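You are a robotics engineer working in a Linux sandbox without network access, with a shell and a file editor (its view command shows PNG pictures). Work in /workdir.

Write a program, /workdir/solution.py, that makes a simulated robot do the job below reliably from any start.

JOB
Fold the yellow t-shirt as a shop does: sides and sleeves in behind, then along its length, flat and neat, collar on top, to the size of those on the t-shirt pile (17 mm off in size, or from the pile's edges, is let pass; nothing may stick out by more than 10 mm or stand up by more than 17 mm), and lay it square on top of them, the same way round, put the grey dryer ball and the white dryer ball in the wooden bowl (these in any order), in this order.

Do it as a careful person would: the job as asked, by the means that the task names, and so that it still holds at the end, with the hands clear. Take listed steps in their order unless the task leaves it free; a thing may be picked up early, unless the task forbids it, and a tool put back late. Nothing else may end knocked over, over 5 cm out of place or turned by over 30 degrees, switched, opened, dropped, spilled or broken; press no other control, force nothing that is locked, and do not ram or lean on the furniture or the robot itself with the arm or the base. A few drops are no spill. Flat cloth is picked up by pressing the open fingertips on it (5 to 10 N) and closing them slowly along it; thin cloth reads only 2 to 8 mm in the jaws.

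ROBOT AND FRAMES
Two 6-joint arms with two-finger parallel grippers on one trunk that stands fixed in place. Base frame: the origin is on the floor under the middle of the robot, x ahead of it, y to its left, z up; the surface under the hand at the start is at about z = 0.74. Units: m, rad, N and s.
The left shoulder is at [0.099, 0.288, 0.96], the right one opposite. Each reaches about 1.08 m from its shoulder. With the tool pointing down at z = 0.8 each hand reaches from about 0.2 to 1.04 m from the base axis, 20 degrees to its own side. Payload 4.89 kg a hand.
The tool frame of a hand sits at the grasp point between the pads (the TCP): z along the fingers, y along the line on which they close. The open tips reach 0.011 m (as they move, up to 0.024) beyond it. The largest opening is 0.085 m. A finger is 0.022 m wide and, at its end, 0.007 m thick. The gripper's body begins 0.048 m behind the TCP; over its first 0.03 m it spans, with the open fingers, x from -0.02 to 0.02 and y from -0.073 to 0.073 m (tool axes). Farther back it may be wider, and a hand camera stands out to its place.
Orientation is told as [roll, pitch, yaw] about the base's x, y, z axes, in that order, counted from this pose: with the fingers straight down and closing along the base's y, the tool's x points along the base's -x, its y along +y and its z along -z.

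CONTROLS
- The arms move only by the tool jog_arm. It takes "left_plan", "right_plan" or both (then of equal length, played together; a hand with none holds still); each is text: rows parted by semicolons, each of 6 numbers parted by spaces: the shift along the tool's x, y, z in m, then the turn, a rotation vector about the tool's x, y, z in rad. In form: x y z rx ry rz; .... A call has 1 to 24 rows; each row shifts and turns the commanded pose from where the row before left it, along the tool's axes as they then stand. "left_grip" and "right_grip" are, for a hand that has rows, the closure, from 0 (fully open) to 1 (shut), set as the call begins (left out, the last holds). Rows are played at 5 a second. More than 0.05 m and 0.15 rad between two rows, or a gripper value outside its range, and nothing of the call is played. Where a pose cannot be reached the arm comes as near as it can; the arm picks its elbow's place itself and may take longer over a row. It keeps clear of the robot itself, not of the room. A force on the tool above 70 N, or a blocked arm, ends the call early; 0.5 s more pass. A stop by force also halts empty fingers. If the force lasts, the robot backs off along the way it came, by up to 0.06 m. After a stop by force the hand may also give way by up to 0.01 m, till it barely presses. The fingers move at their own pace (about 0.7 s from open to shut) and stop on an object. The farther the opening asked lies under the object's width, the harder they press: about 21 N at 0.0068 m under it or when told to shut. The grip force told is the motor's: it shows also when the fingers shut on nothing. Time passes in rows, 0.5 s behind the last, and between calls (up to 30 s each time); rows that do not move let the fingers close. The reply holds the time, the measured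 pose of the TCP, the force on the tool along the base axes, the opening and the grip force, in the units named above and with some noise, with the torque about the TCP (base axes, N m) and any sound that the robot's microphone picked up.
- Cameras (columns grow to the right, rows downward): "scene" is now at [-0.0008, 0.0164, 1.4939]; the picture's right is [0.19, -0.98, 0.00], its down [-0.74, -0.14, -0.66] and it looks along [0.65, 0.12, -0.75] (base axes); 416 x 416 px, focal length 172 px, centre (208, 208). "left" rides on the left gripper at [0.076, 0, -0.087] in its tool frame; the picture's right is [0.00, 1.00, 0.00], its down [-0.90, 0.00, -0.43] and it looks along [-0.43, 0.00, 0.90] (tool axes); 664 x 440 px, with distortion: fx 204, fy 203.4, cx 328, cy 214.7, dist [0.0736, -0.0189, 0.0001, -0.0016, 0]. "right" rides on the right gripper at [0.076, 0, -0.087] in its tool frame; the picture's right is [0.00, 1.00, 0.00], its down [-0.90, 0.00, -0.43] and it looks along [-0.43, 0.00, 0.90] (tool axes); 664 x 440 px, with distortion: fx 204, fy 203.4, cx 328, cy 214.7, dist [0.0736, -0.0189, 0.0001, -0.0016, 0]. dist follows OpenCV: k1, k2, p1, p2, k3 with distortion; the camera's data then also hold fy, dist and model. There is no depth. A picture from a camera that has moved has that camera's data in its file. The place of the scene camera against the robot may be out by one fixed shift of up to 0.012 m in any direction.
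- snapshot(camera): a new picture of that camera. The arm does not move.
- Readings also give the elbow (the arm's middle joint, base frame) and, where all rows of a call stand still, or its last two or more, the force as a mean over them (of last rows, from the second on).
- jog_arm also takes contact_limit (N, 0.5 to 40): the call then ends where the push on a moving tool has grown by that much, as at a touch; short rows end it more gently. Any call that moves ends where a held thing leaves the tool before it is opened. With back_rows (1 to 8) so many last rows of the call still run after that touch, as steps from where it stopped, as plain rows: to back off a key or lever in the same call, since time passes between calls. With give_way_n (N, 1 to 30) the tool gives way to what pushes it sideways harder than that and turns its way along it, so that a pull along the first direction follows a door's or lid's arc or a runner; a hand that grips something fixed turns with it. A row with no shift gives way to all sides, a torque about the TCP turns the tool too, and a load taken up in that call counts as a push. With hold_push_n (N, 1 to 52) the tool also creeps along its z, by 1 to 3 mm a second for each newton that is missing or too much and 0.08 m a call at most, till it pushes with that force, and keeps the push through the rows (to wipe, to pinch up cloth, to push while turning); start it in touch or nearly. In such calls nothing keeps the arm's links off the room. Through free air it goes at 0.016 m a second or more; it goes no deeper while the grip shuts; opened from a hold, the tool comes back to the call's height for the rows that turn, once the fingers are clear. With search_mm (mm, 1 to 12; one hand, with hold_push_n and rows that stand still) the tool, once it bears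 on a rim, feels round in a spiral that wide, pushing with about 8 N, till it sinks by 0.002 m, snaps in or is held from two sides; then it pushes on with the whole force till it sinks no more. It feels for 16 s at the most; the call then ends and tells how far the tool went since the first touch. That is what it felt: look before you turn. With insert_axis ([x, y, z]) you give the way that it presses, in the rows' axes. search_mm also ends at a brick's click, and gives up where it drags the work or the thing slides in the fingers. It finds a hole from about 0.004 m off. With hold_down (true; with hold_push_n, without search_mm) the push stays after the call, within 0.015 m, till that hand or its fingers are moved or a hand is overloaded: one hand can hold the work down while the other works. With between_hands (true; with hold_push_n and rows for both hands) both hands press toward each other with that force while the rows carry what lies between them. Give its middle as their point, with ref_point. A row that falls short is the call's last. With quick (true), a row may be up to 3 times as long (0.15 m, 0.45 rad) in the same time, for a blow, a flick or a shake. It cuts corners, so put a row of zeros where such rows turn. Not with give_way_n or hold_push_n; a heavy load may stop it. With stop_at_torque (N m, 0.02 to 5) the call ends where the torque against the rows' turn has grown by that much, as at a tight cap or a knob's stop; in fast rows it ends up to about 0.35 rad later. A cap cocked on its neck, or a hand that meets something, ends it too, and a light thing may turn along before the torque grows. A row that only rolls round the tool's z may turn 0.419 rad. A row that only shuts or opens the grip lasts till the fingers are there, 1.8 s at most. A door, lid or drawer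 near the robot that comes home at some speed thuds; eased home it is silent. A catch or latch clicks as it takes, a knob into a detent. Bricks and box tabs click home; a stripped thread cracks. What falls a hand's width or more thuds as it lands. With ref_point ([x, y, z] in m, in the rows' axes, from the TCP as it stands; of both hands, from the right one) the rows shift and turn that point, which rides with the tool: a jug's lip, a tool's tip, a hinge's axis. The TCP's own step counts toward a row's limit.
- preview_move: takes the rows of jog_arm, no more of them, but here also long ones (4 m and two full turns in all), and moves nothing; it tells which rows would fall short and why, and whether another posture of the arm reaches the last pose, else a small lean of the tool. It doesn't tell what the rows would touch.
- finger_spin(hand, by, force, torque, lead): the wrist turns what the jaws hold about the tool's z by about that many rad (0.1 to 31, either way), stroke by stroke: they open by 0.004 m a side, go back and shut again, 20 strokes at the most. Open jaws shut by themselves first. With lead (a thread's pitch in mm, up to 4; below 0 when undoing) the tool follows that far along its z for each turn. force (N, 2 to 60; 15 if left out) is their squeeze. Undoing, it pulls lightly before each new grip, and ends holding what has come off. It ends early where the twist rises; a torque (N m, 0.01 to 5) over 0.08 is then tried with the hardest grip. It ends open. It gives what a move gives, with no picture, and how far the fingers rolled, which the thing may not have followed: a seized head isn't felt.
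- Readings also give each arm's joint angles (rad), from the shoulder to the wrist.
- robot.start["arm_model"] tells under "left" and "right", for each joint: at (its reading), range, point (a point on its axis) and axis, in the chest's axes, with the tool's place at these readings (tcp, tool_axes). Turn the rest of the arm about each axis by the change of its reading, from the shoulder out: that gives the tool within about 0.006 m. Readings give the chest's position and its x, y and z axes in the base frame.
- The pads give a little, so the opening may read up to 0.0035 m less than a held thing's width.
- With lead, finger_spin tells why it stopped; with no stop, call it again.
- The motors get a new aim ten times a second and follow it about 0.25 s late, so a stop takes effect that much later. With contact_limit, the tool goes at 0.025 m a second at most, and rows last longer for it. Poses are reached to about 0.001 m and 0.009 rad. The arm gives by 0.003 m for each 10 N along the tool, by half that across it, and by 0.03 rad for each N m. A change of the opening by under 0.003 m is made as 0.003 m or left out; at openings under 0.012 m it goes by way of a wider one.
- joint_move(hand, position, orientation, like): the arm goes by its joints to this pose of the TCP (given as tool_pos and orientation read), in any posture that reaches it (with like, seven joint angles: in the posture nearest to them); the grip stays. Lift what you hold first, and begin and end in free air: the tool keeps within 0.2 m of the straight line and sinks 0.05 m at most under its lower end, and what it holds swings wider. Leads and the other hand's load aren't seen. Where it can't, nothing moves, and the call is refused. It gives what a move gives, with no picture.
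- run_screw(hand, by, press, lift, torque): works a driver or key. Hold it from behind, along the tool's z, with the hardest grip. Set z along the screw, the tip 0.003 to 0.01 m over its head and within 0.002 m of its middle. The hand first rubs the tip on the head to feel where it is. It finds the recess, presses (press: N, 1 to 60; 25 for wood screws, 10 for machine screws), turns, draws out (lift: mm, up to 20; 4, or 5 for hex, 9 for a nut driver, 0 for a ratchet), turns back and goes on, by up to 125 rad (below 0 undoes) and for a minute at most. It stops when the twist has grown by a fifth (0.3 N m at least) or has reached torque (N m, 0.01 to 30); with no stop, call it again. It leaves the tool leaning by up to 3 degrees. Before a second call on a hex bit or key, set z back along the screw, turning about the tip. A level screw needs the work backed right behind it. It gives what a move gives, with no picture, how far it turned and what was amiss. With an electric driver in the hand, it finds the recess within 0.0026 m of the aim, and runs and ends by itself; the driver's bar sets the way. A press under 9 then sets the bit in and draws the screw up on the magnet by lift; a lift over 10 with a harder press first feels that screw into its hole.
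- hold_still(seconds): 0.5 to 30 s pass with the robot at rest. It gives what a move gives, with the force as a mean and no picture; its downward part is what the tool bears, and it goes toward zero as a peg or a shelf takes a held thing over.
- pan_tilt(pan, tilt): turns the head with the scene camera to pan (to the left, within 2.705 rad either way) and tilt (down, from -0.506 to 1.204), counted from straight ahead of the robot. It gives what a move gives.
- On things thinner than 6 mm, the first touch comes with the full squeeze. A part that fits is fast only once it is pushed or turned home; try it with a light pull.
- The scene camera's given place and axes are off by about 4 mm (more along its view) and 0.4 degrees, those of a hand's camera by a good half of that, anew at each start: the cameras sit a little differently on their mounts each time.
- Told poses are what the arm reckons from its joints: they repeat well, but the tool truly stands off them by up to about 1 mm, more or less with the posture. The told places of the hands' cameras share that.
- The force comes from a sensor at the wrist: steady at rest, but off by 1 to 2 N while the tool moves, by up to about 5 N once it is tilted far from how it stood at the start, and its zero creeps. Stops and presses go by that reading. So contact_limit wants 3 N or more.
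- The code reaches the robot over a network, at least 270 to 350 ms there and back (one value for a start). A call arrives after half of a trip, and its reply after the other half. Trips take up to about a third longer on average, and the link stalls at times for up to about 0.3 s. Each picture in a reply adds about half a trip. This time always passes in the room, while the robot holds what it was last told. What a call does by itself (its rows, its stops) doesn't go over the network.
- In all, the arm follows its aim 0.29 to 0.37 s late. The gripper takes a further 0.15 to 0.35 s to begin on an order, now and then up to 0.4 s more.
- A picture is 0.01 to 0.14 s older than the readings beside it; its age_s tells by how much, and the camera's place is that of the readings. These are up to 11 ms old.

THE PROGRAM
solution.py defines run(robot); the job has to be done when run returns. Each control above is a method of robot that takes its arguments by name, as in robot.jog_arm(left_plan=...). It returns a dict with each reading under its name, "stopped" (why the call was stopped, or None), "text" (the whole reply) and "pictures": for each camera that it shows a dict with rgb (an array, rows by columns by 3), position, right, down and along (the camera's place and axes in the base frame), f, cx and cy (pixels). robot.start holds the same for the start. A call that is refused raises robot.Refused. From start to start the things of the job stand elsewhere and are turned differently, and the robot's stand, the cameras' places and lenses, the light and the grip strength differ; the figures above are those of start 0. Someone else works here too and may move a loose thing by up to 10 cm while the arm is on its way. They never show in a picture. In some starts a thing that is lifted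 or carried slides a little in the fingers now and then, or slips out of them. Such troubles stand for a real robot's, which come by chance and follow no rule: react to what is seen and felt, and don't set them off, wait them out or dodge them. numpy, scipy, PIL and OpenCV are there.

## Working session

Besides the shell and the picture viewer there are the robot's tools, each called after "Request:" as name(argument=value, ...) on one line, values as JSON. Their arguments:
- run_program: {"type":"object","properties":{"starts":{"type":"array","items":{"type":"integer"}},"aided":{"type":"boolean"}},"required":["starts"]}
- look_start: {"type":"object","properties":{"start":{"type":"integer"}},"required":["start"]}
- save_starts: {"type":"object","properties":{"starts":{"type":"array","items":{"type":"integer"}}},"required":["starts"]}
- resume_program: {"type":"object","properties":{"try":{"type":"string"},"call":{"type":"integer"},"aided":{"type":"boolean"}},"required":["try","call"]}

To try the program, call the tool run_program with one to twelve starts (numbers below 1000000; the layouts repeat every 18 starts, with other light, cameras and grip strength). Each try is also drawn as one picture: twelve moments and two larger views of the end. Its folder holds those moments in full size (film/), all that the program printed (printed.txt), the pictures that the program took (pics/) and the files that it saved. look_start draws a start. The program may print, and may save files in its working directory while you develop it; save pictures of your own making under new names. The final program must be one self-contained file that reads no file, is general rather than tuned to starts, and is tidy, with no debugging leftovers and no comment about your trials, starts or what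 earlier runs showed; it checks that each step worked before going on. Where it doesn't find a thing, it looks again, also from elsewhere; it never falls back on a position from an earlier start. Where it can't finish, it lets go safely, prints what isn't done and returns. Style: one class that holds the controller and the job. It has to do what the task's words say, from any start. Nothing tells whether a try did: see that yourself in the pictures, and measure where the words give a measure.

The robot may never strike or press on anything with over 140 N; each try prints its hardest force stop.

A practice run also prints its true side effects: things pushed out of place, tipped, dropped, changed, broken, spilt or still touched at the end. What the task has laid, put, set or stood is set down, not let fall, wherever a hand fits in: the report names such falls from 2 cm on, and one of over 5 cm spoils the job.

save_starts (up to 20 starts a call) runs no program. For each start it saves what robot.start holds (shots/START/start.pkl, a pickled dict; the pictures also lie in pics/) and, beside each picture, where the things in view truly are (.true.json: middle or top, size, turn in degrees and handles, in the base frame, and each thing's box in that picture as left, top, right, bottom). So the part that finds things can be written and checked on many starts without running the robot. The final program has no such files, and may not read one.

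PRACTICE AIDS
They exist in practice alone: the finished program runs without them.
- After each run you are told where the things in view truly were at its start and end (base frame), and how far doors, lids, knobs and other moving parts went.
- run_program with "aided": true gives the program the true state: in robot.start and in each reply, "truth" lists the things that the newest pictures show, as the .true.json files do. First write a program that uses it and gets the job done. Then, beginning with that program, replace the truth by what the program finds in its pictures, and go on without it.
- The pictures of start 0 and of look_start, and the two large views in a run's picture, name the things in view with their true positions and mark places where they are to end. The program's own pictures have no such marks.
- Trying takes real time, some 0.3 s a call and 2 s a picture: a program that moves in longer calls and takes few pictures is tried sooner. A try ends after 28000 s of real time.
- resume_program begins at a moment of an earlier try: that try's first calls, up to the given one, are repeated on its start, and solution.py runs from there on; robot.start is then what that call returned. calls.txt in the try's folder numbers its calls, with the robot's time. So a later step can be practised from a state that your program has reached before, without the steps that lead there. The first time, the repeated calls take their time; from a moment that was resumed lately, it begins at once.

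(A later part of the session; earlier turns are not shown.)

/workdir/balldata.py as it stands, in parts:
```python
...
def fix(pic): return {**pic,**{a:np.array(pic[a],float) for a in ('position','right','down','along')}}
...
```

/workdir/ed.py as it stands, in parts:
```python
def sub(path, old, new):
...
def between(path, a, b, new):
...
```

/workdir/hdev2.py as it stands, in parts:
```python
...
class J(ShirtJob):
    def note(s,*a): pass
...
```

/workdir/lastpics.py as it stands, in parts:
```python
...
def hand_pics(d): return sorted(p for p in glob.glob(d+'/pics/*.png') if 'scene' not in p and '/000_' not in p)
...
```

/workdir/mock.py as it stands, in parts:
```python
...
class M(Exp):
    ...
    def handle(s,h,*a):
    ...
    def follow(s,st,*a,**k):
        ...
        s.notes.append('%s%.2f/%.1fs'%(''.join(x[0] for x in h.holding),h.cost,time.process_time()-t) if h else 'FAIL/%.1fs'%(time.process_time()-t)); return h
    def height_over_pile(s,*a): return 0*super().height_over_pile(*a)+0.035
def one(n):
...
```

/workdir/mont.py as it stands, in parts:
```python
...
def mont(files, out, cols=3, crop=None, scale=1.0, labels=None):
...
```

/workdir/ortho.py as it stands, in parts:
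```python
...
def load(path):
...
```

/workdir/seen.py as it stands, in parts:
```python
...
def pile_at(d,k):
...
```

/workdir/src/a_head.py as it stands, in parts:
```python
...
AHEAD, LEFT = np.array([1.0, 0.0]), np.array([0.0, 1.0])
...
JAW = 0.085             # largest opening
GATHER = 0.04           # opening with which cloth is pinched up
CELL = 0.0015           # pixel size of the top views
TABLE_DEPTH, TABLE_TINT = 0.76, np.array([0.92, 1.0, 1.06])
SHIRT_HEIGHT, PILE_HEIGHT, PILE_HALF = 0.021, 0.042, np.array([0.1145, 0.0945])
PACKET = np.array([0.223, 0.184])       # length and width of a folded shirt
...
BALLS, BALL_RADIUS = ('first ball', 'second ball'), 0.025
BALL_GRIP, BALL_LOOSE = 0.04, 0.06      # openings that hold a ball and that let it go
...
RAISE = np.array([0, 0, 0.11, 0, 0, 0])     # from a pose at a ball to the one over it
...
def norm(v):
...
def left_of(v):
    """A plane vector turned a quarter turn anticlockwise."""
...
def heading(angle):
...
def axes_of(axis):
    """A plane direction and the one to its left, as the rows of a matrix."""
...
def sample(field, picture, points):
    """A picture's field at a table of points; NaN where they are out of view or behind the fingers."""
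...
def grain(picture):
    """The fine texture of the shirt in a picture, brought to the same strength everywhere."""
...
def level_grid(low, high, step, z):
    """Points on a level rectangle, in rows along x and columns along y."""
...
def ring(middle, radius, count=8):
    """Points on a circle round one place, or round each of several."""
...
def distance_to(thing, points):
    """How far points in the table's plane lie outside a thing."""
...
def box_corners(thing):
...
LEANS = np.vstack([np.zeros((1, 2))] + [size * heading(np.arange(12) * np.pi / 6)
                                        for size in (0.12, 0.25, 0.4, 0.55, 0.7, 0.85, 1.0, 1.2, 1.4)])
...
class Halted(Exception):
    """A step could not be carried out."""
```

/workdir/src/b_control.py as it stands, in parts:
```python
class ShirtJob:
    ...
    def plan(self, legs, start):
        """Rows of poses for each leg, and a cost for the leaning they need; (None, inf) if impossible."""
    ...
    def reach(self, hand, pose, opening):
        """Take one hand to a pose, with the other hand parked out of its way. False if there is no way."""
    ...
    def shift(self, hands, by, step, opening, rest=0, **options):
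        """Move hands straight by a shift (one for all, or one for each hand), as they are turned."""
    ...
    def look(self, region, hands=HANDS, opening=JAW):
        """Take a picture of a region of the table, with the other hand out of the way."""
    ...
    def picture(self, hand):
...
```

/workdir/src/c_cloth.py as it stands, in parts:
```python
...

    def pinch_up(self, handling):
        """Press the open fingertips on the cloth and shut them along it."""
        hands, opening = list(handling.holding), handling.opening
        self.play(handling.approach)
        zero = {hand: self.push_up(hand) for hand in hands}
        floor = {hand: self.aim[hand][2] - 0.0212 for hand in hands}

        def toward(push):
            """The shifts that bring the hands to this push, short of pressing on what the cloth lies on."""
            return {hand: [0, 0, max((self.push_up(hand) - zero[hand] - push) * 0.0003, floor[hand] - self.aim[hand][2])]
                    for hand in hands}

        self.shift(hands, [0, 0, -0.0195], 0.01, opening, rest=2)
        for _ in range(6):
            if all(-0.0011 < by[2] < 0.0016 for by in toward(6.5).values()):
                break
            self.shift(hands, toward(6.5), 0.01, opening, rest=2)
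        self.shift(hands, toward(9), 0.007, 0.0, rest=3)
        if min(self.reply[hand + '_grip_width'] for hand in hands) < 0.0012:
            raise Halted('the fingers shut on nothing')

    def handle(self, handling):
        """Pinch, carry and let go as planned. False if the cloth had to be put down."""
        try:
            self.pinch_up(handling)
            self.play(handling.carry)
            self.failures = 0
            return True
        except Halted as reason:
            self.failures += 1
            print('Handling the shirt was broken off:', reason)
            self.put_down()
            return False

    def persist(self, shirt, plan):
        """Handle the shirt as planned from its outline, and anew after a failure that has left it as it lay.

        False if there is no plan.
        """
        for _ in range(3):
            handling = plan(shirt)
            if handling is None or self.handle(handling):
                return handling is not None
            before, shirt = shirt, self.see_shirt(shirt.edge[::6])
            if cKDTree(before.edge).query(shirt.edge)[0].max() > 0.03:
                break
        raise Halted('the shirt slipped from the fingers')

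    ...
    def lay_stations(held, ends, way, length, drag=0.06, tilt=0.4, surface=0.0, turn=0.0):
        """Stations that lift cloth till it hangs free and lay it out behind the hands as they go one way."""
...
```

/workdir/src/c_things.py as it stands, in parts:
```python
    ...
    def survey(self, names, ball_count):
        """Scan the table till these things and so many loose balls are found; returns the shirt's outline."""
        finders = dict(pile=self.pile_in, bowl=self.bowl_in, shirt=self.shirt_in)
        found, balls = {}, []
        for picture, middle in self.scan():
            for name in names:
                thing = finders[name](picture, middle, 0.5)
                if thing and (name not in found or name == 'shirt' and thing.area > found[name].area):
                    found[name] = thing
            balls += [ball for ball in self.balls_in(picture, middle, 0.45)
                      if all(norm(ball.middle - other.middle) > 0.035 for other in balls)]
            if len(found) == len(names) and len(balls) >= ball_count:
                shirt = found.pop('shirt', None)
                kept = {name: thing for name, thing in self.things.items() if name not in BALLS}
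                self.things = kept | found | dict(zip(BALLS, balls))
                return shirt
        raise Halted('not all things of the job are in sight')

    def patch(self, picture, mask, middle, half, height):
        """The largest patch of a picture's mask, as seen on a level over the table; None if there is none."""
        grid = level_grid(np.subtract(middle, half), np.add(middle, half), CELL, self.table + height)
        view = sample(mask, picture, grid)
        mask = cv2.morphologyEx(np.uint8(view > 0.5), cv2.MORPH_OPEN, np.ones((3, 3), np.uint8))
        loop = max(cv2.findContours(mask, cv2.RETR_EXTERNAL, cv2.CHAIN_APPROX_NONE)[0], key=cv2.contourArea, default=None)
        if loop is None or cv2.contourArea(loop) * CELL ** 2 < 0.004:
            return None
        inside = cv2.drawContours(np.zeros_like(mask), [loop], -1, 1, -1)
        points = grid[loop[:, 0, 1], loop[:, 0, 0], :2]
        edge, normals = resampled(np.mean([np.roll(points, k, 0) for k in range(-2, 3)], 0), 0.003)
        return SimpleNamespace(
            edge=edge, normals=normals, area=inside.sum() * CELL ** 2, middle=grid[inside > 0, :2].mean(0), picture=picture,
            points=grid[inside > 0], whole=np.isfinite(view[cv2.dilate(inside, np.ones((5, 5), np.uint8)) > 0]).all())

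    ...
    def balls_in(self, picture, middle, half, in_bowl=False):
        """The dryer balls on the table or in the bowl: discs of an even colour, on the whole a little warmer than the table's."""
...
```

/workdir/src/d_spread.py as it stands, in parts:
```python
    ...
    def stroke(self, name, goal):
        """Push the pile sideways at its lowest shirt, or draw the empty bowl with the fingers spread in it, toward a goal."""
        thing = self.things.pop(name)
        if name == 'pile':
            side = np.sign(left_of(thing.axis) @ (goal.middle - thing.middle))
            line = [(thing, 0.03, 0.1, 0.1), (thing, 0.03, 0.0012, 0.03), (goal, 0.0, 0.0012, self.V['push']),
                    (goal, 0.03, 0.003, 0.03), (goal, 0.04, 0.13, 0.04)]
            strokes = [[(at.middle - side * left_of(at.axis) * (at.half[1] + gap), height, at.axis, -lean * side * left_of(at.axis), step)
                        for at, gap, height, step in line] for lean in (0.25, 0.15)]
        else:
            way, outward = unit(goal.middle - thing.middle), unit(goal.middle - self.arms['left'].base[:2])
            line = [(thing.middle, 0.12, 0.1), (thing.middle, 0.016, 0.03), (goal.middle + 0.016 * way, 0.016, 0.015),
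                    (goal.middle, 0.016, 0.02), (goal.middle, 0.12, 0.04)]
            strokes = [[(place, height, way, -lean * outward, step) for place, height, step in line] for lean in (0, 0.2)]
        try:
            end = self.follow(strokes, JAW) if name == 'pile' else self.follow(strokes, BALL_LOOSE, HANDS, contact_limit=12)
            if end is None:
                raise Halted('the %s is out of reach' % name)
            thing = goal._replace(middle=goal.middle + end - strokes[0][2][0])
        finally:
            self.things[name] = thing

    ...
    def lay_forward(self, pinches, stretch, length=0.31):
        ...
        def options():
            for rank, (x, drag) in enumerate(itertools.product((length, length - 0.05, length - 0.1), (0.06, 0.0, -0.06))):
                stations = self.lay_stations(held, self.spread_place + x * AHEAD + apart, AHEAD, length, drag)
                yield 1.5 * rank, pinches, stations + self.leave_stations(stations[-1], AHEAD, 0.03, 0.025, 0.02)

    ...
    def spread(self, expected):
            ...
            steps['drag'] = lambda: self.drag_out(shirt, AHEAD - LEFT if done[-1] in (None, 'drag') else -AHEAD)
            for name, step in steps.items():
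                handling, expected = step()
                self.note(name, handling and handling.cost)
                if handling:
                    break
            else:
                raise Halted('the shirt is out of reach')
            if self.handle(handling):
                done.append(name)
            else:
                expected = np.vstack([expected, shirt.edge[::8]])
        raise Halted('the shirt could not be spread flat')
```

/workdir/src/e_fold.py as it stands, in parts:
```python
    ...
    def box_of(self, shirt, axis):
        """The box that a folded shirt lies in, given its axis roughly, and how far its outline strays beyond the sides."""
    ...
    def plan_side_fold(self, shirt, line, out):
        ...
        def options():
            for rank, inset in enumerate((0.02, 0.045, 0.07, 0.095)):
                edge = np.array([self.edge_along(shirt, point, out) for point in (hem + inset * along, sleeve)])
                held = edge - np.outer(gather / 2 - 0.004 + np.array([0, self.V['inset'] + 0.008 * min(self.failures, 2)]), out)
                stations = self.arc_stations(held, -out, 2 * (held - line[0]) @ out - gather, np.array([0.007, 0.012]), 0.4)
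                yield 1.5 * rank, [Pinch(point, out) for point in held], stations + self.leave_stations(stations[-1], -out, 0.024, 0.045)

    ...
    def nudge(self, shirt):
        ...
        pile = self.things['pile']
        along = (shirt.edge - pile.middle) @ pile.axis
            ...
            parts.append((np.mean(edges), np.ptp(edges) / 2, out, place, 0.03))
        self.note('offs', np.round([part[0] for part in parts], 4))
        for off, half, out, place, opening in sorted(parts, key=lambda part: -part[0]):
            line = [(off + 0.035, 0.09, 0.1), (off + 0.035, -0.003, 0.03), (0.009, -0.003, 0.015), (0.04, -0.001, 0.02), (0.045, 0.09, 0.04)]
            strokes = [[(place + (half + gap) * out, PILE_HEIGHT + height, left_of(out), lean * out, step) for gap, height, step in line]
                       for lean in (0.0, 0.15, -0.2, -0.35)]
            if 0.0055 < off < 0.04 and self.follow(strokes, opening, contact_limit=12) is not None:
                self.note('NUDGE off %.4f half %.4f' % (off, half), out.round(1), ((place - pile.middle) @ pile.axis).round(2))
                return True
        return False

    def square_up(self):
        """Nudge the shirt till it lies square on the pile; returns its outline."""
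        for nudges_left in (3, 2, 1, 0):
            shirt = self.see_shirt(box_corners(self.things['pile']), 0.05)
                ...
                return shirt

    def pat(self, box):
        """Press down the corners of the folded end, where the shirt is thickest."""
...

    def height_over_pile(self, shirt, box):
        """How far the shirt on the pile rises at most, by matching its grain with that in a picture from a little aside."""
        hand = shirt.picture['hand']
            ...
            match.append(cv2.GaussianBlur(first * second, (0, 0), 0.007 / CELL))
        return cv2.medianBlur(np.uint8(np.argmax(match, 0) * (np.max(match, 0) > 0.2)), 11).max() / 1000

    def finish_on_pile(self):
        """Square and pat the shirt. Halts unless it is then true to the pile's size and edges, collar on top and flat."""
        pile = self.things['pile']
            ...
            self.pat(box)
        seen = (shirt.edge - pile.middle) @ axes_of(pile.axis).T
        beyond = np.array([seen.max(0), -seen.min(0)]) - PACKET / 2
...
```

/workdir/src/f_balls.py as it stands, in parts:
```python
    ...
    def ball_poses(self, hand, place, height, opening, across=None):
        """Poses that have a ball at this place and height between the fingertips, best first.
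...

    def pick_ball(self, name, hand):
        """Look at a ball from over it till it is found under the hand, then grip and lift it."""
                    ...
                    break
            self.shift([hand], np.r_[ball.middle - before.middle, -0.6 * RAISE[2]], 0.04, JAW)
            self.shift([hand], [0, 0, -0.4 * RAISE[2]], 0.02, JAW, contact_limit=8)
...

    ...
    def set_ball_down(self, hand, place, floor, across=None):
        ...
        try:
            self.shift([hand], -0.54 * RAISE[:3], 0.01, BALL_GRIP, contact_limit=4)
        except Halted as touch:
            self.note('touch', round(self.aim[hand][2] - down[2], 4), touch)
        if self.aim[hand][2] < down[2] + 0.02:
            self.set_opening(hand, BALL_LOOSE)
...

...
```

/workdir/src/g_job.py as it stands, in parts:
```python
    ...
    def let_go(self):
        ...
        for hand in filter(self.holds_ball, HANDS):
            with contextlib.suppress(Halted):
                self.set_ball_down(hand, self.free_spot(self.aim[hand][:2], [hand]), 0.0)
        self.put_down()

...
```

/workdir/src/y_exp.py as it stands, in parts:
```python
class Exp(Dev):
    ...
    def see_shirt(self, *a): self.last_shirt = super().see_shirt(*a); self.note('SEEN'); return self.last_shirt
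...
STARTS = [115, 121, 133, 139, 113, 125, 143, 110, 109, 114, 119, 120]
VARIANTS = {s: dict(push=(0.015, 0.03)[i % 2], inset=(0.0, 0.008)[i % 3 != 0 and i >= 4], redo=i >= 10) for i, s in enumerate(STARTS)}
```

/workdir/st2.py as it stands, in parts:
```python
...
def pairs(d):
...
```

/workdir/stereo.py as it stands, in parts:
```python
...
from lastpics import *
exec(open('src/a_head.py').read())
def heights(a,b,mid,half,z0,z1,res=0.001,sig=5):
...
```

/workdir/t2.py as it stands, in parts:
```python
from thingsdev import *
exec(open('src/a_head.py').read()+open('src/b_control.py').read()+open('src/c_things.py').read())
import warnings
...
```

```bash
cd /workdir; export OMP_NUM_THREADS=1 OPENBLAS_NUM_THREADS=1; cat > hmap.py <<'E'
from seen import *
import seen as S
exec(open('balldata.py').read().split('items=[]')[0])
ims=[];Ls=[]
for s in eval(sys.argv[2]):
    d=f'runs/{sys.argv[1]}_start{s}'; H=hand_pics(d); L=open(d+'/log.txt').read().split('\n'); pairs=[]
    for l in L:
        m=re.findall(r'PIC#(\d+)',l)
        if m: last=int(m[0])
        if 'shirt top' in l: top=float(l.split()[2])
        if l=='PAIRED': pairs.append((last,top))
    for k,top in pairs[-2:]:
        pics=[fix(load(H[j])) for j in (k-1,k)]; mid,a=S.pile_at(d,k); g=level_grid((-.125,-.105),(.125,.105),CELL,0)[::-1,::-1,:2]@axes_of(heading(a))+mid; G=[grain(p) for p in pics]; M=[]
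        for mm in range(64):
            P=np.dstack([g,np.full(g.shape[:2],0.782+mm/1000)]); A,B=(np.nan_to_num(sample(f,p,P)) for f,p in zip(G,pics)); M.append(cv2.GaussianBlur(A*B,(0,0),0.007/CELL))
        h=cv2.medianBlur(np.uint8(np.argmax(M,0)*(np.max(M,0)>0.2)),11)
        ims.append(cv2.resize(cv2.applyColorMap(np.uint8(np.clip((h-10.)*7.3,0,255)),cv2.COLORMAP_JET)[...,::-1].copy(),None,fx=1.5,fy=1.5)); Ls.append('%d true %.0f max %d med %d'%(s,(top-.782)*1000,h.max(),np.median(h[h>5])))
mont(ims,'v/a.png',cols=8,labels=Ls)
E
python3 hmap.py 026 '[133,139,109,119,120,113,125,143,110,114,121,115]'
```

```text
(no output)
```

View /workdir/v/a.png

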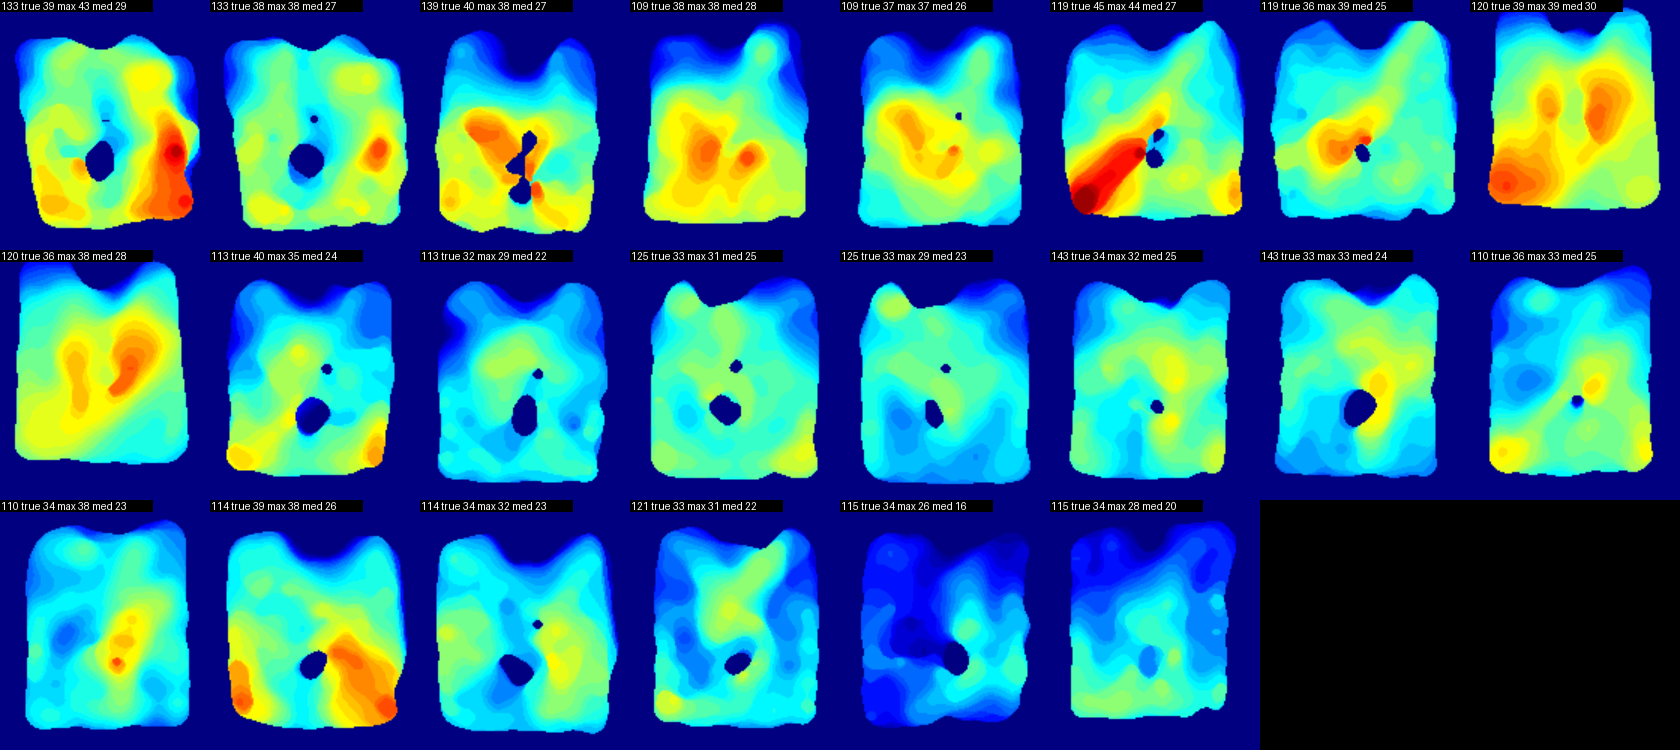

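```bash
cd /workdir; python3 - <<'E'
import glob,re
for f in sorted(glob.glob('runs/02[2-6]*/log.txt')):
    L=[l for l in open(f) if not l.startswith('   ')]
    for i,l in enumerate(L):
        if 'o0.000' in l and 'o0.000' not in L[i-1] and ' n4 ' in l:
            j=i; seq=[]
            while j<len(L) and 'o0.000' in L[j]: seq.append(re.findall(r' w([\d.]+)',L[j])); j+=1
            for h in range(len(seq[0])):
                w=[float(s[h]) for s in seq if len(s)>h]
                if min(w)<0.0018:
                    nxt=[x.strip()[:60] for x in L[j:j+14] if x.startswith(('fit','CHECK'))][:1]
                    print(f[5:-8],l.split()[2],w,nxt)
E
```

```text
022_start11 131.0 [0.0, 0.0] []
022_start18 134.0 [0.0017, 0.0003, 0.0003] []
023_start4 120.8 [0.002, 0.0017] ['CHECK 0.0013 / 0.0150 ok']
023_start5 189.1 [0.0, 0.0] []
025_start1 432.7 [0.0, 0.0] ['fit 0.40 hem 0.00 neck 0.00 sleeves [0.  0.2] area 0.058 pri']
025_start10 264.0 [0.0013, 0.0013] ['fit 0.98 hem 1.00 neck 0.86 sleeves [0. 1.] area 0.110 print']
025_start13 68.3 [0.0016, 0.002] ['fit 0.80 hem 0.00 neck 0.91 sleeves [0.75 1.  ] area 0.110 p']
025_start17 164.9 [0.0003, 0.0003] []
025_start2 159.1 [0.0, 0.0] []
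025_start35 134.5 [0.0, 0.0] []
025_start35 149.9 [0.0, 0.0] []
025_start35 167.4 [0.0019, 0.0015] ['CHECK 0.0161 / 0.0150 the sides are not folded in neatly']
025_start35 434.9 [0.0, 0.0] ['fit 0.34 hem 0.00 neck 0.00 sleeves [0.   0.18] area 0.038 p']
025_start4 82.5 [0.0017, 0.0017, 0.0017] ['fit 1.43 hem 1.00 neck 1.00 sleeves [0.95 0.99] area 0.149 p']
025_start5 198.3 [0.0009, 0.0003] []
025_start9 345.2 [0.0014, 0.0014, 0.0011] ['fit 0.68 hem 0.00 neck 1.00 sleeves [0.09 1.  ] area 0.094 p']
026_start119 329.3 [0.0016, 0.0016, 0.0016] ['fit 1.30 hem 1.00 neck 1.00 sleeves [0.56 1.  ] area 0.142 p']
026_start120 293.4 [0.0015, 0.0015, 0.0015] ['fit 1.24 hem 1.00 neck 0.97 sleeves [0.96 0.32] area 0.139 p']
026_start133 103.5 [0.0015, 0.0015, 0.0015] ['fit 1.36 hem 1.00 neck 1.00 sleeves [0.35 1.  ] area 0.147 p']
026_start133 103.5 [0.002, 0.0015, 0.0015] ['fit 1.36 hem 1.00 neck 1.00 sleeves [0.35 1.  ] area 0.147 p']
026_start139 149.6 [0.0012, 0.0008] ['CHECK 0.0852 / 0.0150 the sides are not folded in neatly']
```

```bash
cd /workdir; export OMP_NUM_THREADS=1 OPENBLAS_NUM_THREADS=1; python3 - <<'E'
from ed import *
f='src/a_head.py'
sub(f,"CELL = 0.0015 ","ONE_LAYER, TWO_LAYERS = 0.0012, 0.0018      # the least that shut jaws read with so much cloth pinched up\nCELL = 0.0015 ")
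f='src/c_cloth.py'
sub(f,'''    def pinch_up(self, handling):
        """Press the open fingertips on the cloth and shut them along it."""''','''    def pinch_up(self, handling, least):
        """Press the open fingertips on the cloth and shut them along it, on at least this thickness."""''')
sub(f,'''for hand in hands) < 0.0012:
            raise Halted('the fingers shut on nothing')''','''for hand in hands) < least:
            raise Halted('the fingers caught too little cloth')''')
sub(f,"    def handle(self, handling):","    def handle(self, handling, least):")
sub(f,"            self.pinch_up(handling)","            self.pinch_up(handling, least)")
sub(f,'''        for _ in range(3):
            handling = plan(shirt)
            if handling is None or self.handle(handling):''','''        for least in (TWO_LAYERS, TWO_LAYERS, ONE_LAYER):
            handling = plan(shirt)
            if handling is None or self.handle(handling, least):''')
f='src/d_spread.py'
sub(f,"if self.handle(handling):","if self.handle(handling, ONE_LAYER):")
sub(f,"self.V['push']","0.03")
sub(f,'''            for rank, (x, drag) in enumerate(itertools.product((length, length - 0.05, length - 0.1), (0.06, 0.0, -0.06))):
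                stations = self.lay_stations(held, self.spread_place + x * AHEAD + apart, AHEAD, length, drag)''','''            for rank, (side, short, drag) in enumerate(itertools.product((1, -1), (0.0, 0.05, 0.1), (0.06, 0.0, -0.06))):
                stations = self.lay_stations(held, self.spread_place + (length - short) * AHEAD + side * apart, AHEAD, length, drag)''')
f='src/e_fold.py'
sub(f,"self.V['inset'] + 0.008 * min(self.failures, 2)","0.008 * min(1 + self.failures, 3)")
between(f,"        self.note('offs'","    def square_up(",'''        self.note('offs', np.round([part[0] for part in parts], 4))
        for off, half, out, place, opening in sorted(parts, key=lambda part: -part[0]):
            flush = max(half, np.abs(axes_of(pile.axis) @ out) @ PACKET / 2 - 0.002)
            line = [(half + off + 0.035, 0.09, 0.1), (half + off + 0.035, -0.003, 0.03), (flush + 0.009, -0.003, 0.015),
                    (flush + 0.04, -0.001, 0.02), (flush + 0.045, 0.09, 0.04)]
            strokes = [[(place + far * out, PILE_HEIGHT + height, left_of(out), lean * out, step) for far, height, step in line]
                       for lean in (0.0, 0.15, -0.2, -0.35)]
            if 0.0065 < half + off - flush < 0.04 and self.follow(strokes, opening, contact_limit=12) is not None:
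                self.note('NUDGE off %.4f half %.4f' % (off, half), out.round(1), ((place - pile.middle) @ pile.axis).round(2))
                return True
        return False

''')
between(f,"    def pat(self, box):","    def height_over_pile(",'''    def pat(self, place, line):
        """Press a place of the shirt on the pile down with the shut fingers."""
        levels = [(0.09, 0.1), (0.04, 0.03), (0.001, 0.01), (0.04, 0.02), (0.09, 0.04)]
        self.follow([[(place, PILE_HEIGHT + height, line, lean, step) for height, step in levels] for lean in LEANS[:37]],
                    0.0, contact_limit=12)

''')
sub(f,'"""How far the shirt on the pile rises at most, by matching its grain with that in a picture from a little aside."""','"""How far the shirt on the pile rises at most, and where, by matching its grain with that in a picture from aside."""')
sub(f,"        return cv2.medianBlur(np.uint8(np.argmax(match, 0) * (np.max(match, 0) > 0.2)), 11).max() / 1000\n","""        heights = cv2.medianBlur(np.uint8(np.argmax(match, 0) * (np.max(match, 0) > 0.2)), 11) / 1000
        return heights.max(), grid[heights == heights.max()][0]
""")
between(f,'        """Square and pat the shirt. Halts','        seen = (shirt.edge - pile.middle)','''        """Pat and square the shirt. Halts unless it is then true to the pile's size and edges, collar on top and flat.

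        The corners of the folded end, which spring up, are patted first, and then whatever still stands highest.
        """
        pile = self.things['pile']
        box = self.box_of(self.see_shirt(box_corners(pile), 0.05), pile.axis)[0]
        for corner in box_corners(box._replace(half=box.half - [0.025, 0.02]))[2:]:
            self.pat(corner, box.axis)
        for pats_left in (2, 1, 0):
            shirt = self.square_up()
            box, stray = self.box_of(shirt, pile.axis)
            height, peak = self.height_over_pile(shirt, box)
            self.note('HEIGHT', height)
            if not pats_left or height < SHIRT_HEIGHT + 0.014:
                break
            axes, inner = axes_of(box.axis), box.half - 0.02
            self.pat(box.middle + np.clip(axes @ (peak - box.middle), -inner, inner) @ axes, box.axis)
''')
sub(f,"for nudges_left in (3, 2, 1, 0):","for nudges_left in (2, 1, 0):")
f='src/f_balls.py'
between(f,"    def pick_ball(","            self.shift([hand], np.r_[ball.middle - before.middle",'''    def ball_near(self, picture, place):
        """The loose ball that a picture shows nearest to a place, or None."""
        loose = [ball for ball in self.balls_in(picture, place, 0.13)
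                 if all(distance_to(thing, ball.middle) > 0 for thing in self.things.values())]
        return min(loose, key=lambda ball: norm(ball.middle - place), default=None)

    def hover(self, hand, ball):
        """Take the open hand over a ball."""
        if not any(self.reach(hand, pose + RAISE, JAW) for pose in self.ball_poses(hand, ball.middle, BALL_RADIUS, JAW)[:8]):
            raise Halted('a ball is out of reach')

    def pick_ball(self, name, hand):
        """Look at a ball from over it, or else from farther off, till it is found under the hand; then grip and lift it."""
        ball = self.things.pop(name)
        try:
            for _ in range(4):
                self.hover(hand, ball)
                seen = self.ball_near(self.picture(hand), ball.middle)
                if seen is None:
                    seen = self.ball_near(self.look(ring(ball.middle, 0.17)), ball.middle)
                    if seen is None:
                        raise Halted('a ball is not where it was')
                    self.hover(hand, ball)
                before, ball = ball, seen
                if norm(ball.middle - before.middle) < 0.015:
                    break
''')
sub('mock.py',"return 0*super().height_over_pile(*a)+0.035","return 0.036,super().height_over_pile(*a)[1]")
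E
sed -i "s/push=(0.015, 0.03)\[i % 2\], inset=(0.0, 0.008)\[i % 3 != 0 and i >= 4\], //" src/y_exp.py; ./build.sh y_exp; python3 mock.py "range(18)"; grep -n 'self.note\|self.V' src/[a-g]*.py | cut -c1-120
```

```text
0 [0.33 0.02] [0.31 0.06] t 332 cpu 8 pics 35 l0.01/0.1s lr0.03/0.1s rl0.03/0.7s rl-3.55/0.3s lr0.14/0.1s lr0.02/0.2s rl0.05/0.1s lr0.02/0.2s F F F F F F F balls [0.028 0.024] 
1 [0.3 0. ] [0.28 0.  ] t 307 cpu 8 pics 33 l0.01/0.1s lr0.03/0.1s rl0.03/0.9s rl-3.57/0.3s rl0.06/0.2s lr0.06/0.1s rl0.05/0.1s lr1.25/0.3s F F F F F NOFOLLOW F balls [0.028 0.024] 
2 [0.47 0.  ] [0.45 0.  ] t 334 cpu 7 pics 35 l0.13/0.1s lr0.03/0.1s rl0.03/0.3s rl-2.32/0.3s lr0.12/0.1s rl0.22/0.2s rl0.05/0.1s lr0.25/0.2s F F F F F F F balls [0.028 0.024] 
3 [ 0.3  -0.06] [ 0.28 -0.01] t 290 cpu 7 pics 32 l0.01/0.1s lr0.03/0.1s rl0.03/0.4s rl-3.57/0.3s rl0.05/0.2s lr0.07/0.1s rl0.05/0.1s lr0.84/0.2s F F F F F NOFOLLOW F balls [0.027 0.024] 
4 [0.43 0.  ] [0.41 0.  ] t 317 cpu 7 pics 34 l0.06/0.1s lr0.03/0.1s rl0.03/0.3s rl-3.01/0.3s lr0.10/0.1s rl0.17/0.2s rl0.05/0.1s lr0.37/0.2s F F F F F F F balls [0.027 0.024] 
5 [0.51 0.01] [0.49 0.02] t 396 cpu 8 pics 42 F <pile -0.35> l0.16/0.1s lr0.10/0.2s rl0.09/0.3s rl-1.43/0.3s lr0.17/0.1s rl0.40/0.3s rl0.05/0.1s lr0.17/0.2s F F F F F F F F <pile -0.13> balls [0.028 0.023] 
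6 [ 0.3  -0.05] [0.28 0.01] t 307 cpu 7 pics 33 l0.01/0.1s lr0.03/0.1s rl0.03/0.4s rl-3.57/0.3s rl0.07/0.2s lr0.05/0.1s rl0.05/0.1s lr10.75/0.4s F F F NOFOLLOW F F NOFOLLOW F balls [0.027 0.024] 
7 [ 0.3  -0.16] [ 0.28 -0.08] t 340 cpu 9 pics 41 F <bowl 0.19> l0.23/0.2s lr0.03/0.1s rl0.02/0.5s rl-3.57/0.3s rl0.02/0.1s lr0.18/0.1s rl0.02/0.1s FAIL/0.4s F <pile -0.44> lr0.36/0.3s F F F F F F F F <bowl 0.04> F <pile -0.77> balls [0.027 0.024] 
8 [0.39 0.  ] [0.31 0.07] t 299 cpu 7 pics 33 l0.01/0.1s lr0.03/0.1s rl0.02/0.3s rl-3.55/0.3s lr0.15/0.1s lr0.02/0.1s rl0.02/0.1s lr0.02/0.2s F F F F F F F balls [0.028 0.024] 
9 [ 0.48 -0.04] [0.46 0.  ] t 334 cpu 8 pics 34 l0.15/0.1s lr0.05/0.2s rl0.05/0.3s rl-2.15/0.3s lr0.16/0.1s rl0.22/0.3s rl0.05/0.2s lr0.81/0.2s F F F F F F F balls [0.028 0.024] 
10 [0.43 0.  ] [0.41 0.  ] t 316 cpu 8 pics 34 l0.06/0.1s lr0.03/0.1s rl0.03/0.3s rl-3.01/0.3s lr0.09/0.1s rl0.17/0.2s rl0.05/0.2s lr0.49/0.2s F F F F F F F balls [0.028 0.024] 
11 [0.43 0.  ] [0.41 0.  ] t 333 cpu 8 pics 35 l0.06/0.1s lr0.03/0.2s rl0.03/0.3s rl-3.01/0.3s lr0.10/0.1s rl0.17/0.2s rl0.05/0.2s lr0.05/0.2s F F F F F F F balls [0.027 0.024] 
12 [0.32 0.  ] [0.3 0. ] t 332 cpu 8 pics 35 l0.01/0.1s lr0.03/0.2s rl0.03/0.9s rl-3.57/0.3s rl0.06/0.2s lr0.06/0.1s rl0.05/0.2s lr0.03/0.2s F F F F F F F balls [0.028 0.023] 
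13 [ 0.48 -0.16] [ 0.46 -0.08] t 347 cpu 10 pics 41 F <bowl 0.19> r0.43/0.2s lr0.15/0.2s rl0.14/0.9s rl-2.12/0.3s rl0.38/0.1s rl0.57/0.1s rl0.05/0.1s FAIL/0.4s F <pile -0.44> lr0.27/0.2s F F F F F F F F <bowl 0.02> F <pile -0.81> balls [0.027 0.024] 
14 [0.47 0.  ] [0.45 0.  ] t 334 cpu 8 pics 35 l0.13/0.2s lr0.03/0.1s rl0.03/0.3s rl-2.32/0.3s lr0.12/0.1s rl0.22/0.3s rl0.05/0.1s lr0.64/0.2s F F F F F F F balls [0.027 0.025] 
15 [0.35 0.  ] [0.3  0.06] t 332 cpu 7 pics 35 l0.01/0.1s lr0.03/0.1s rl0.03/0.4s rl-3.57/0.3s lr0.15/0.1s lr0.02/0.2s rl0.05/0.1s lr0.02/0.2s F F F F F F F balls [0.028 0.023] 
16 [0.41 0.  ] [0.36 0.06] t 332 cpu 7 pics 35 l0.02/0.1s lr0.03/0.1s rl0.03/0.3s rl-3.39/0.3s lr0.14/0.1s lr0.02/0.2s rl0.05/0.1s lr0.02/0.2s F F F F F F F balls [0.028 0.024] 
17 [0.57 0.01] [0.55 0.04] t 317 cpu 8 pics 33 l0.39/0.1s lr0.94/0.2s rl0.95/0.3s rl1.20/0.9s lr0.49/0.1s rl1.32/0.1s rl0.05/0.1s lr0.64/0.2s F F F F F F F balls [0.028 0.023] 
src/d_spread.py:183:            self.note('fit %.2f hem %.2f neck %.2f sleeves %s area %.3f print %d along %.0f' % (shir
src/d_spread.py:199:                self.note(name, handling and handling.cost)
src/e_fold.py:30:        self.note('box', (2 * half).round(4), 'widths', norm(sides[0] - sides[1]).round(4), 'stray', ro
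src/e_fold.py:69:        self.note('first moved', ((self.side_line(shirt, first, -across)[0] - first) @ -across).round(4
src/e_fold.py:91:            self.note('end at %.4f inset %.4f' % ((end - box.middle) @ box.axis + box.half[0], inset))
src/e_fold.py:121:        self.note('print to end %.4f aside %.4f' % (box.half[0] - along, across))
src/e_fold.py:163:        self.note('offs', np.round([part[0] for part in parts], 4))
src/e_fold.py:171:                self.note('NUDGE off %.4f half %.4f' % (off, half), out.round(1), ((place - pile.middl
src/e_fold.py:218:            self.note('HEIGHT', height)
src/f_balls.py:91:            self.note('touch', round(self.aim[hand][2] - down[2], 4), touch)
src/f_balls.py:116:            self.note('bowl', bowl.middle, 'inside', [b.middle for b in inside], 'offset', offset)
```

```bash
cd /workdir; export OMP_NUM_THREADS=1 OPENBLAS_NUM_THREADS=1; python3 - <<'E'
from ed import *
f='src/f_balls.py'
between(f,"        try:\n            self.shift([hand], -0.54","        if self.aim[hand][2] < down[2] + 0.02:",'''        with contextlib.suppress(Halted):
            self.shift([hand], -0.54 * RAISE[:3], 0.01, BALL_GRIP, contact_limit=4)
''')
f='src/c_things.py'
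between(f,"                shirt = found.pop('shirt', None)","    def patch(",'''                break
        if len(found) < len(names) or not (names or balls):
            raise Halted('not all things of the job are in sight')
        shirt = found.pop('shirt', None)
        self.things = {name: thing for name, thing in self.things.items() if name not in BALLS} | found | dict(zip(BALLS, balls))
        return shirt

''')
E
cat > build.sh <<'E'
#!/bin/bash
# build.sh [dev file]
cd /workdir/src
core="a_head.py b_control.py c_things.py c_cloth.py d_spread.py e_fold.py f_balls.py g_job.py"
if [ -n "$1" ]; then cat $core y_base.py $1.py > ../solution.py; else cat $core z_run.py | grep -v 'self\.note(' > ../solution.py; fi
python3 -m py_compile ../solution.py
E
./build.sh; wc solution.py; awk 'length>125{print FILENAME":"FNR": "length}' solution.py | wc -l; awk 'length>130{print FNR": "$0}' solution.py; python3 -m pyflakes solution.py 2>&1 | head; python3 - <<'E'
import ast,re
s=open('/workdir/solution.py').read(); t=ast.parse(s)
for n in ast.walk(t):
    if isinstance(n,ast.FunctionDef):
        if len(re.findall(r'\b'+n.name+r'\b',s))<2: print('unused',n.name)
        if not ast.get_docstring(n) and n.col_offset<=4: print(n.name,end=' ')
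for n in t.body:
    if isinstance(n,ast.Assign):
        for x in ast.walk(n.targets[0]):
            if isinstance(x,ast.Name) and len(re.findall(r'\b'+x.id+r'\b',s))<2: print('unused',x.id)
E
```

```text
 1517 10744 88548 solution.py
37
288:         own_hand, shoulder = ([capsules[0][:, part], capsules[1][:, part], capsules[2][part]] for part in (slice(5), slice(8, 10)))
626:         low, high = np.clip([np.subtract(middle, half), np.add(middle, half)], self.bounds[0] + 0.04, self.bounds[1] - [0.1, 0.04])
641:         for place in self.discs(picture, middle, half, BOWL_HEIGHT - 0.004, BOWL_RADIUS, lambda inner, outer, _: inner - outer - 0.25):
655:             return (even & on_table & ((inner - outer).mean(1) > 0.05))[:, None] * (inner - outer + 0.2 * np.minimum(step, 0.4) - 0.01)
908:             legs = [Leg({hand: np.r_[place, self.table + height, turn + wrapped(angle_of(line) - first), lean]}, step, opening, 0, True)
929:             strokes = [[(at.middle - side * left_of(at.axis) * (at.half[1] + gap), height, at.axis, -lean * side * left_of(at.axis), step)
948:         self.clear_of_balls([Thing(ends.mean(0), AHEAD, thing.half + np.abs(ends[1] - ends[0]) / 2, thing.radius + 0.06, self.table)])
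994:         """Lift the shirt by the tip of its outline that lies farthest in a direction, and lay it out long across the work place."""
1018:                 stations = self.lay_stations(held, self.spread_place + (length - short) * AHEAD + side * apart, AHEAD, length, drag)
1021:         return self.best_handling(options()), self.spread_place + [[-0.03, 0.2], [-0.03, -0.2], [length + 0.02, 0.25], [length + 0.02, -0.25]]
1034:         return self.lay_forward([self.tip_pinch(shirt, index) for index in (lowest, held[np.argmin(apart + (apart < 0.2))])], 0.01, 0.42)
1054:         ways = [(-AHEAD, self.fold_place + LENGTH * AHEAD)] + [(side * LEFT, self.spread_place + [0.22, -side * 0.22]) for side in (1, -1)]
1134:                         landing + spans * ((1 - bulge) * min(share, 1 - share) + bulge * np.sqrt(share * (1 - share))), step=0.035)
1150:                 yield 1.5 * rank, [Pinch(point, out) for point in held], stations + self.leave_stations(stations[-1], -out, 0.024, 0.045)
1230:                 stations = self.lay_stations(held, pile.middle + own @ axes_of(pile.axis), pile.axis, 0.2, drag, -0.3, PILE_HEIGHT)
1249:         """Push in the side or the folded end of the shirt where it lies most off the pile. False if there is no need or no way."""
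1334:         cost = norm(poses[:, 4:]) + 2 * np.abs(axes[:, 2, 1]) - 20 * np.minimum(room, 0.03) + 0.05 * np.abs(poses[:, 3] - self.aim[hand][3])
python3.13: No module named pyflakes
dot norm unit angle_of heading turned wrapped brightness hsv yellow red box_corners run unused __init__
__init__ measured_frame take_measured_poses jog closure push_up picture blue pile_at clear_of_balls holds_ball balls_in_bowl park do_job 
```

```bash
cd /workdir/src; awk 'length>125 && !/self\.note/{print FILENAME":"FNR":"$0}' a_head.py b_control.py c_things.py c_cloth.py d_spread.py e_fold.py f_balls.py g_job.py
```

```text
b_control.py:91:        own_hand, shoulder = ([capsules[0][:, part], capsules[1][:, part], capsules[2][part]] for part in (slice(5), slice(8, 10)))
b_control.py:290:            good = (np.abs(across) < 1.2) & (down > -0.96) & (down < (0.13 if opening == JAW else -0.03)) & (seen[..., 2] > 0)
c_things.py:5:        """Find the table's edges, from high above: its top is bluer than all round it. Its tint balances the cameras' colours."""
c_things.py:50:        self.things = {name: thing for name, thing in self.things.items() if name not in BALLS} | found | dict(zip(BALLS, balls))
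c_things.py:96:        if shirt is None or not shirt.whole or abs(shirt.area / PACKET.prod() - 1) > 0.2 or distance_to(pile, shirt.middle) > 0:
c_things.py:118:        low, high = np.clip([np.subtract(middle, half), np.add(middle, half)], self.bounds[0] + 0.04, self.bounds[1] - [0.1, 0.04])
c_things.py:133:        for place in self.discs(picture, middle, half, BOWL_HEIGHT - 0.004, BOWL_RADIUS, lambda inner, outer, _: inner - outer - 0.25):
c_things.py:140:        """The dryer balls on the table or in the bowl: discs of an even colour, on the whole a little warmer than the table's."""
c_things.py:147:            return (even & on_table & ((inner - outer).mean(1) > 0.05))[:, None] * (inner - outer + 0.2 * np.minimum(step, 0.4) - 0.01)
c_cloth.py:29:        peak = (bend > min(0.5, bend.max() - 1e-6)) & (bend >= np.max([np.roll(bend, k) for k in range(-reach, reach + 1)], 0))
c_cloth.py:113:                best = SimpleNamespace(cost=cost + extra, holding=holding, opening=opening, approach=way + descent, carry=carry)
c_cloth.py:119:                     for (hand, pose), point, height in zip(holding.items(), s.points, np.broadcast_to(s.height, len(holding)))},
d_spread.py:16:            legs = [Leg({hand: np.r_[place, self.table + height, turn + wrapped(angle_of(line) - first), lean]}, step, opening, 0, True)
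d_spread.py:31:        """Push the pile sideways at its lowest shirt, or draw the empty bowl with the fingers spread in it, toward a goal."""
d_spread.py:37:            strokes = [[(at.middle - side * left_of(at.axis) * (at.half[1] + gap), height, at.axis, -lean * side * left_of(at.axis), step)
d_spread.py:56:        self.clear_of_balls([Thing(ends.mean(0), AHEAD, thing.half + np.abs(ends[1] - ends[0]) / 2, thing.radius + 0.06, self.table)])
d_spread.py:72:        """Where the near end of a flat shirt of this outline is to lie, clear of these things and well in reach; and its room."""
d_spread.py:102:        """Lift the shirt by the tip of its outline that lies farthest in a direction, and lay it out long across the work place."""
d_spread.py:115:                    yield 10 * rank + 2 * abs(turn), [pinch], stations + self.leave_stations(stations[-1], way, 0.035, 0.02, 0.03)
d_spread.py:117:        return self.best_handling(options()), np.array([end + 0.03 * way, *(end - 0.42 * way + np.outer([0.13, -0.13], AHEAD))])
d_spread.py:126:                stations = self.lay_stations(held, self.spread_place + (length - short) * AHEAD + side * apart, AHEAD, length, drag)
d_spread.py:129:        return self.best_handling(options()), self.spread_place + [[-0.03, 0.2], [-0.03, -0.2], [length + 0.02, 0.25], [length + 0.02, -0.25]]
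d_spread.py:142:        return self.lay_forward([self.tip_pinch(shirt, index) for index in (lowest, held[np.argmin(apart + (apart < 0.2))])], 0.01, 0.42)
d_spread.py:159:            pinches.append(Pinch(self.edge_along(shirt, point, -shirt.along) + (gather / 2 - 0.004) * shirt.along, shirt.along))
d_spread.py:162:        ways = [(-AHEAD, self.fold_place + LENGTH * AHEAD)] + [(side * LEFT, self.spread_place + [0.22, -side * 0.22]) for side in (1, -1)]
d_spread.py:171:                    yield 30 * bool(rank) - 60 * drag, pinches, stations + self.leave_stations(stations[-1], -along, 0.024, 0.045)
d_spread.py:192:            if done[-1] in ('ends', 'sleeves', 'tips') and self.failures < 2 and shirt.area > 0.05 and done[-2:] != ['tips'] * 2:
e_fold.py:37:                        landing + spans * ((1 - bulge) * min(share, 1 - share) + bulge * np.sqrt(share * (1 - share))), step=0.035)
e_fold.py:53:                yield 1.5 * rank, [Pinch(point, out) for point in held], stations + self.leave_stations(stations[-1], -out, 0.024, 0.045)
e_fold.py:84:        Where not all layers reach that end, the pinches may be drawn in a little toward those that end farthest from the middle.
e_fold.py:136:                stations = self.lay_stations(held, pile.middle + own @ axes_of(pile.axis), pile.axis, 0.2, drag, -0.3, PILE_HEIGHT)
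e_fold.py:140:                stations = [station._replace(step=step) for station, step in zip(stations, (0.03, 0.04, 0.04, 0.04, 0.03, 0.02))]
e_fold.py:155:        """Push in the side or the folded end of the shirt where it lies most off the pile. False if there is no need or no way."""
e_fold.py:168:            strokes = [[(place + far * out, PILE_HEIGHT + height, left_of(out), lean * out, step) for far, height, step in line]
e_fold.py:189:        """How far the shirt on the pile rises at most, and where, by matching its grain with that in a picture from aside."""
f_balls.py:14:        cost = norm(poses[:, 4:]) + 2 * np.abs(axes[:, 2, 1]) - 20 * np.minimum(room, 0.03) + 0.05 * np.abs(poses[:, 3] - self.aim[hand][3])
g_job.py:56:                if self.keep_trying('putting the %s back' % name, self.slide, [(name, home)] * 2) and folded and name == 'pile':
```

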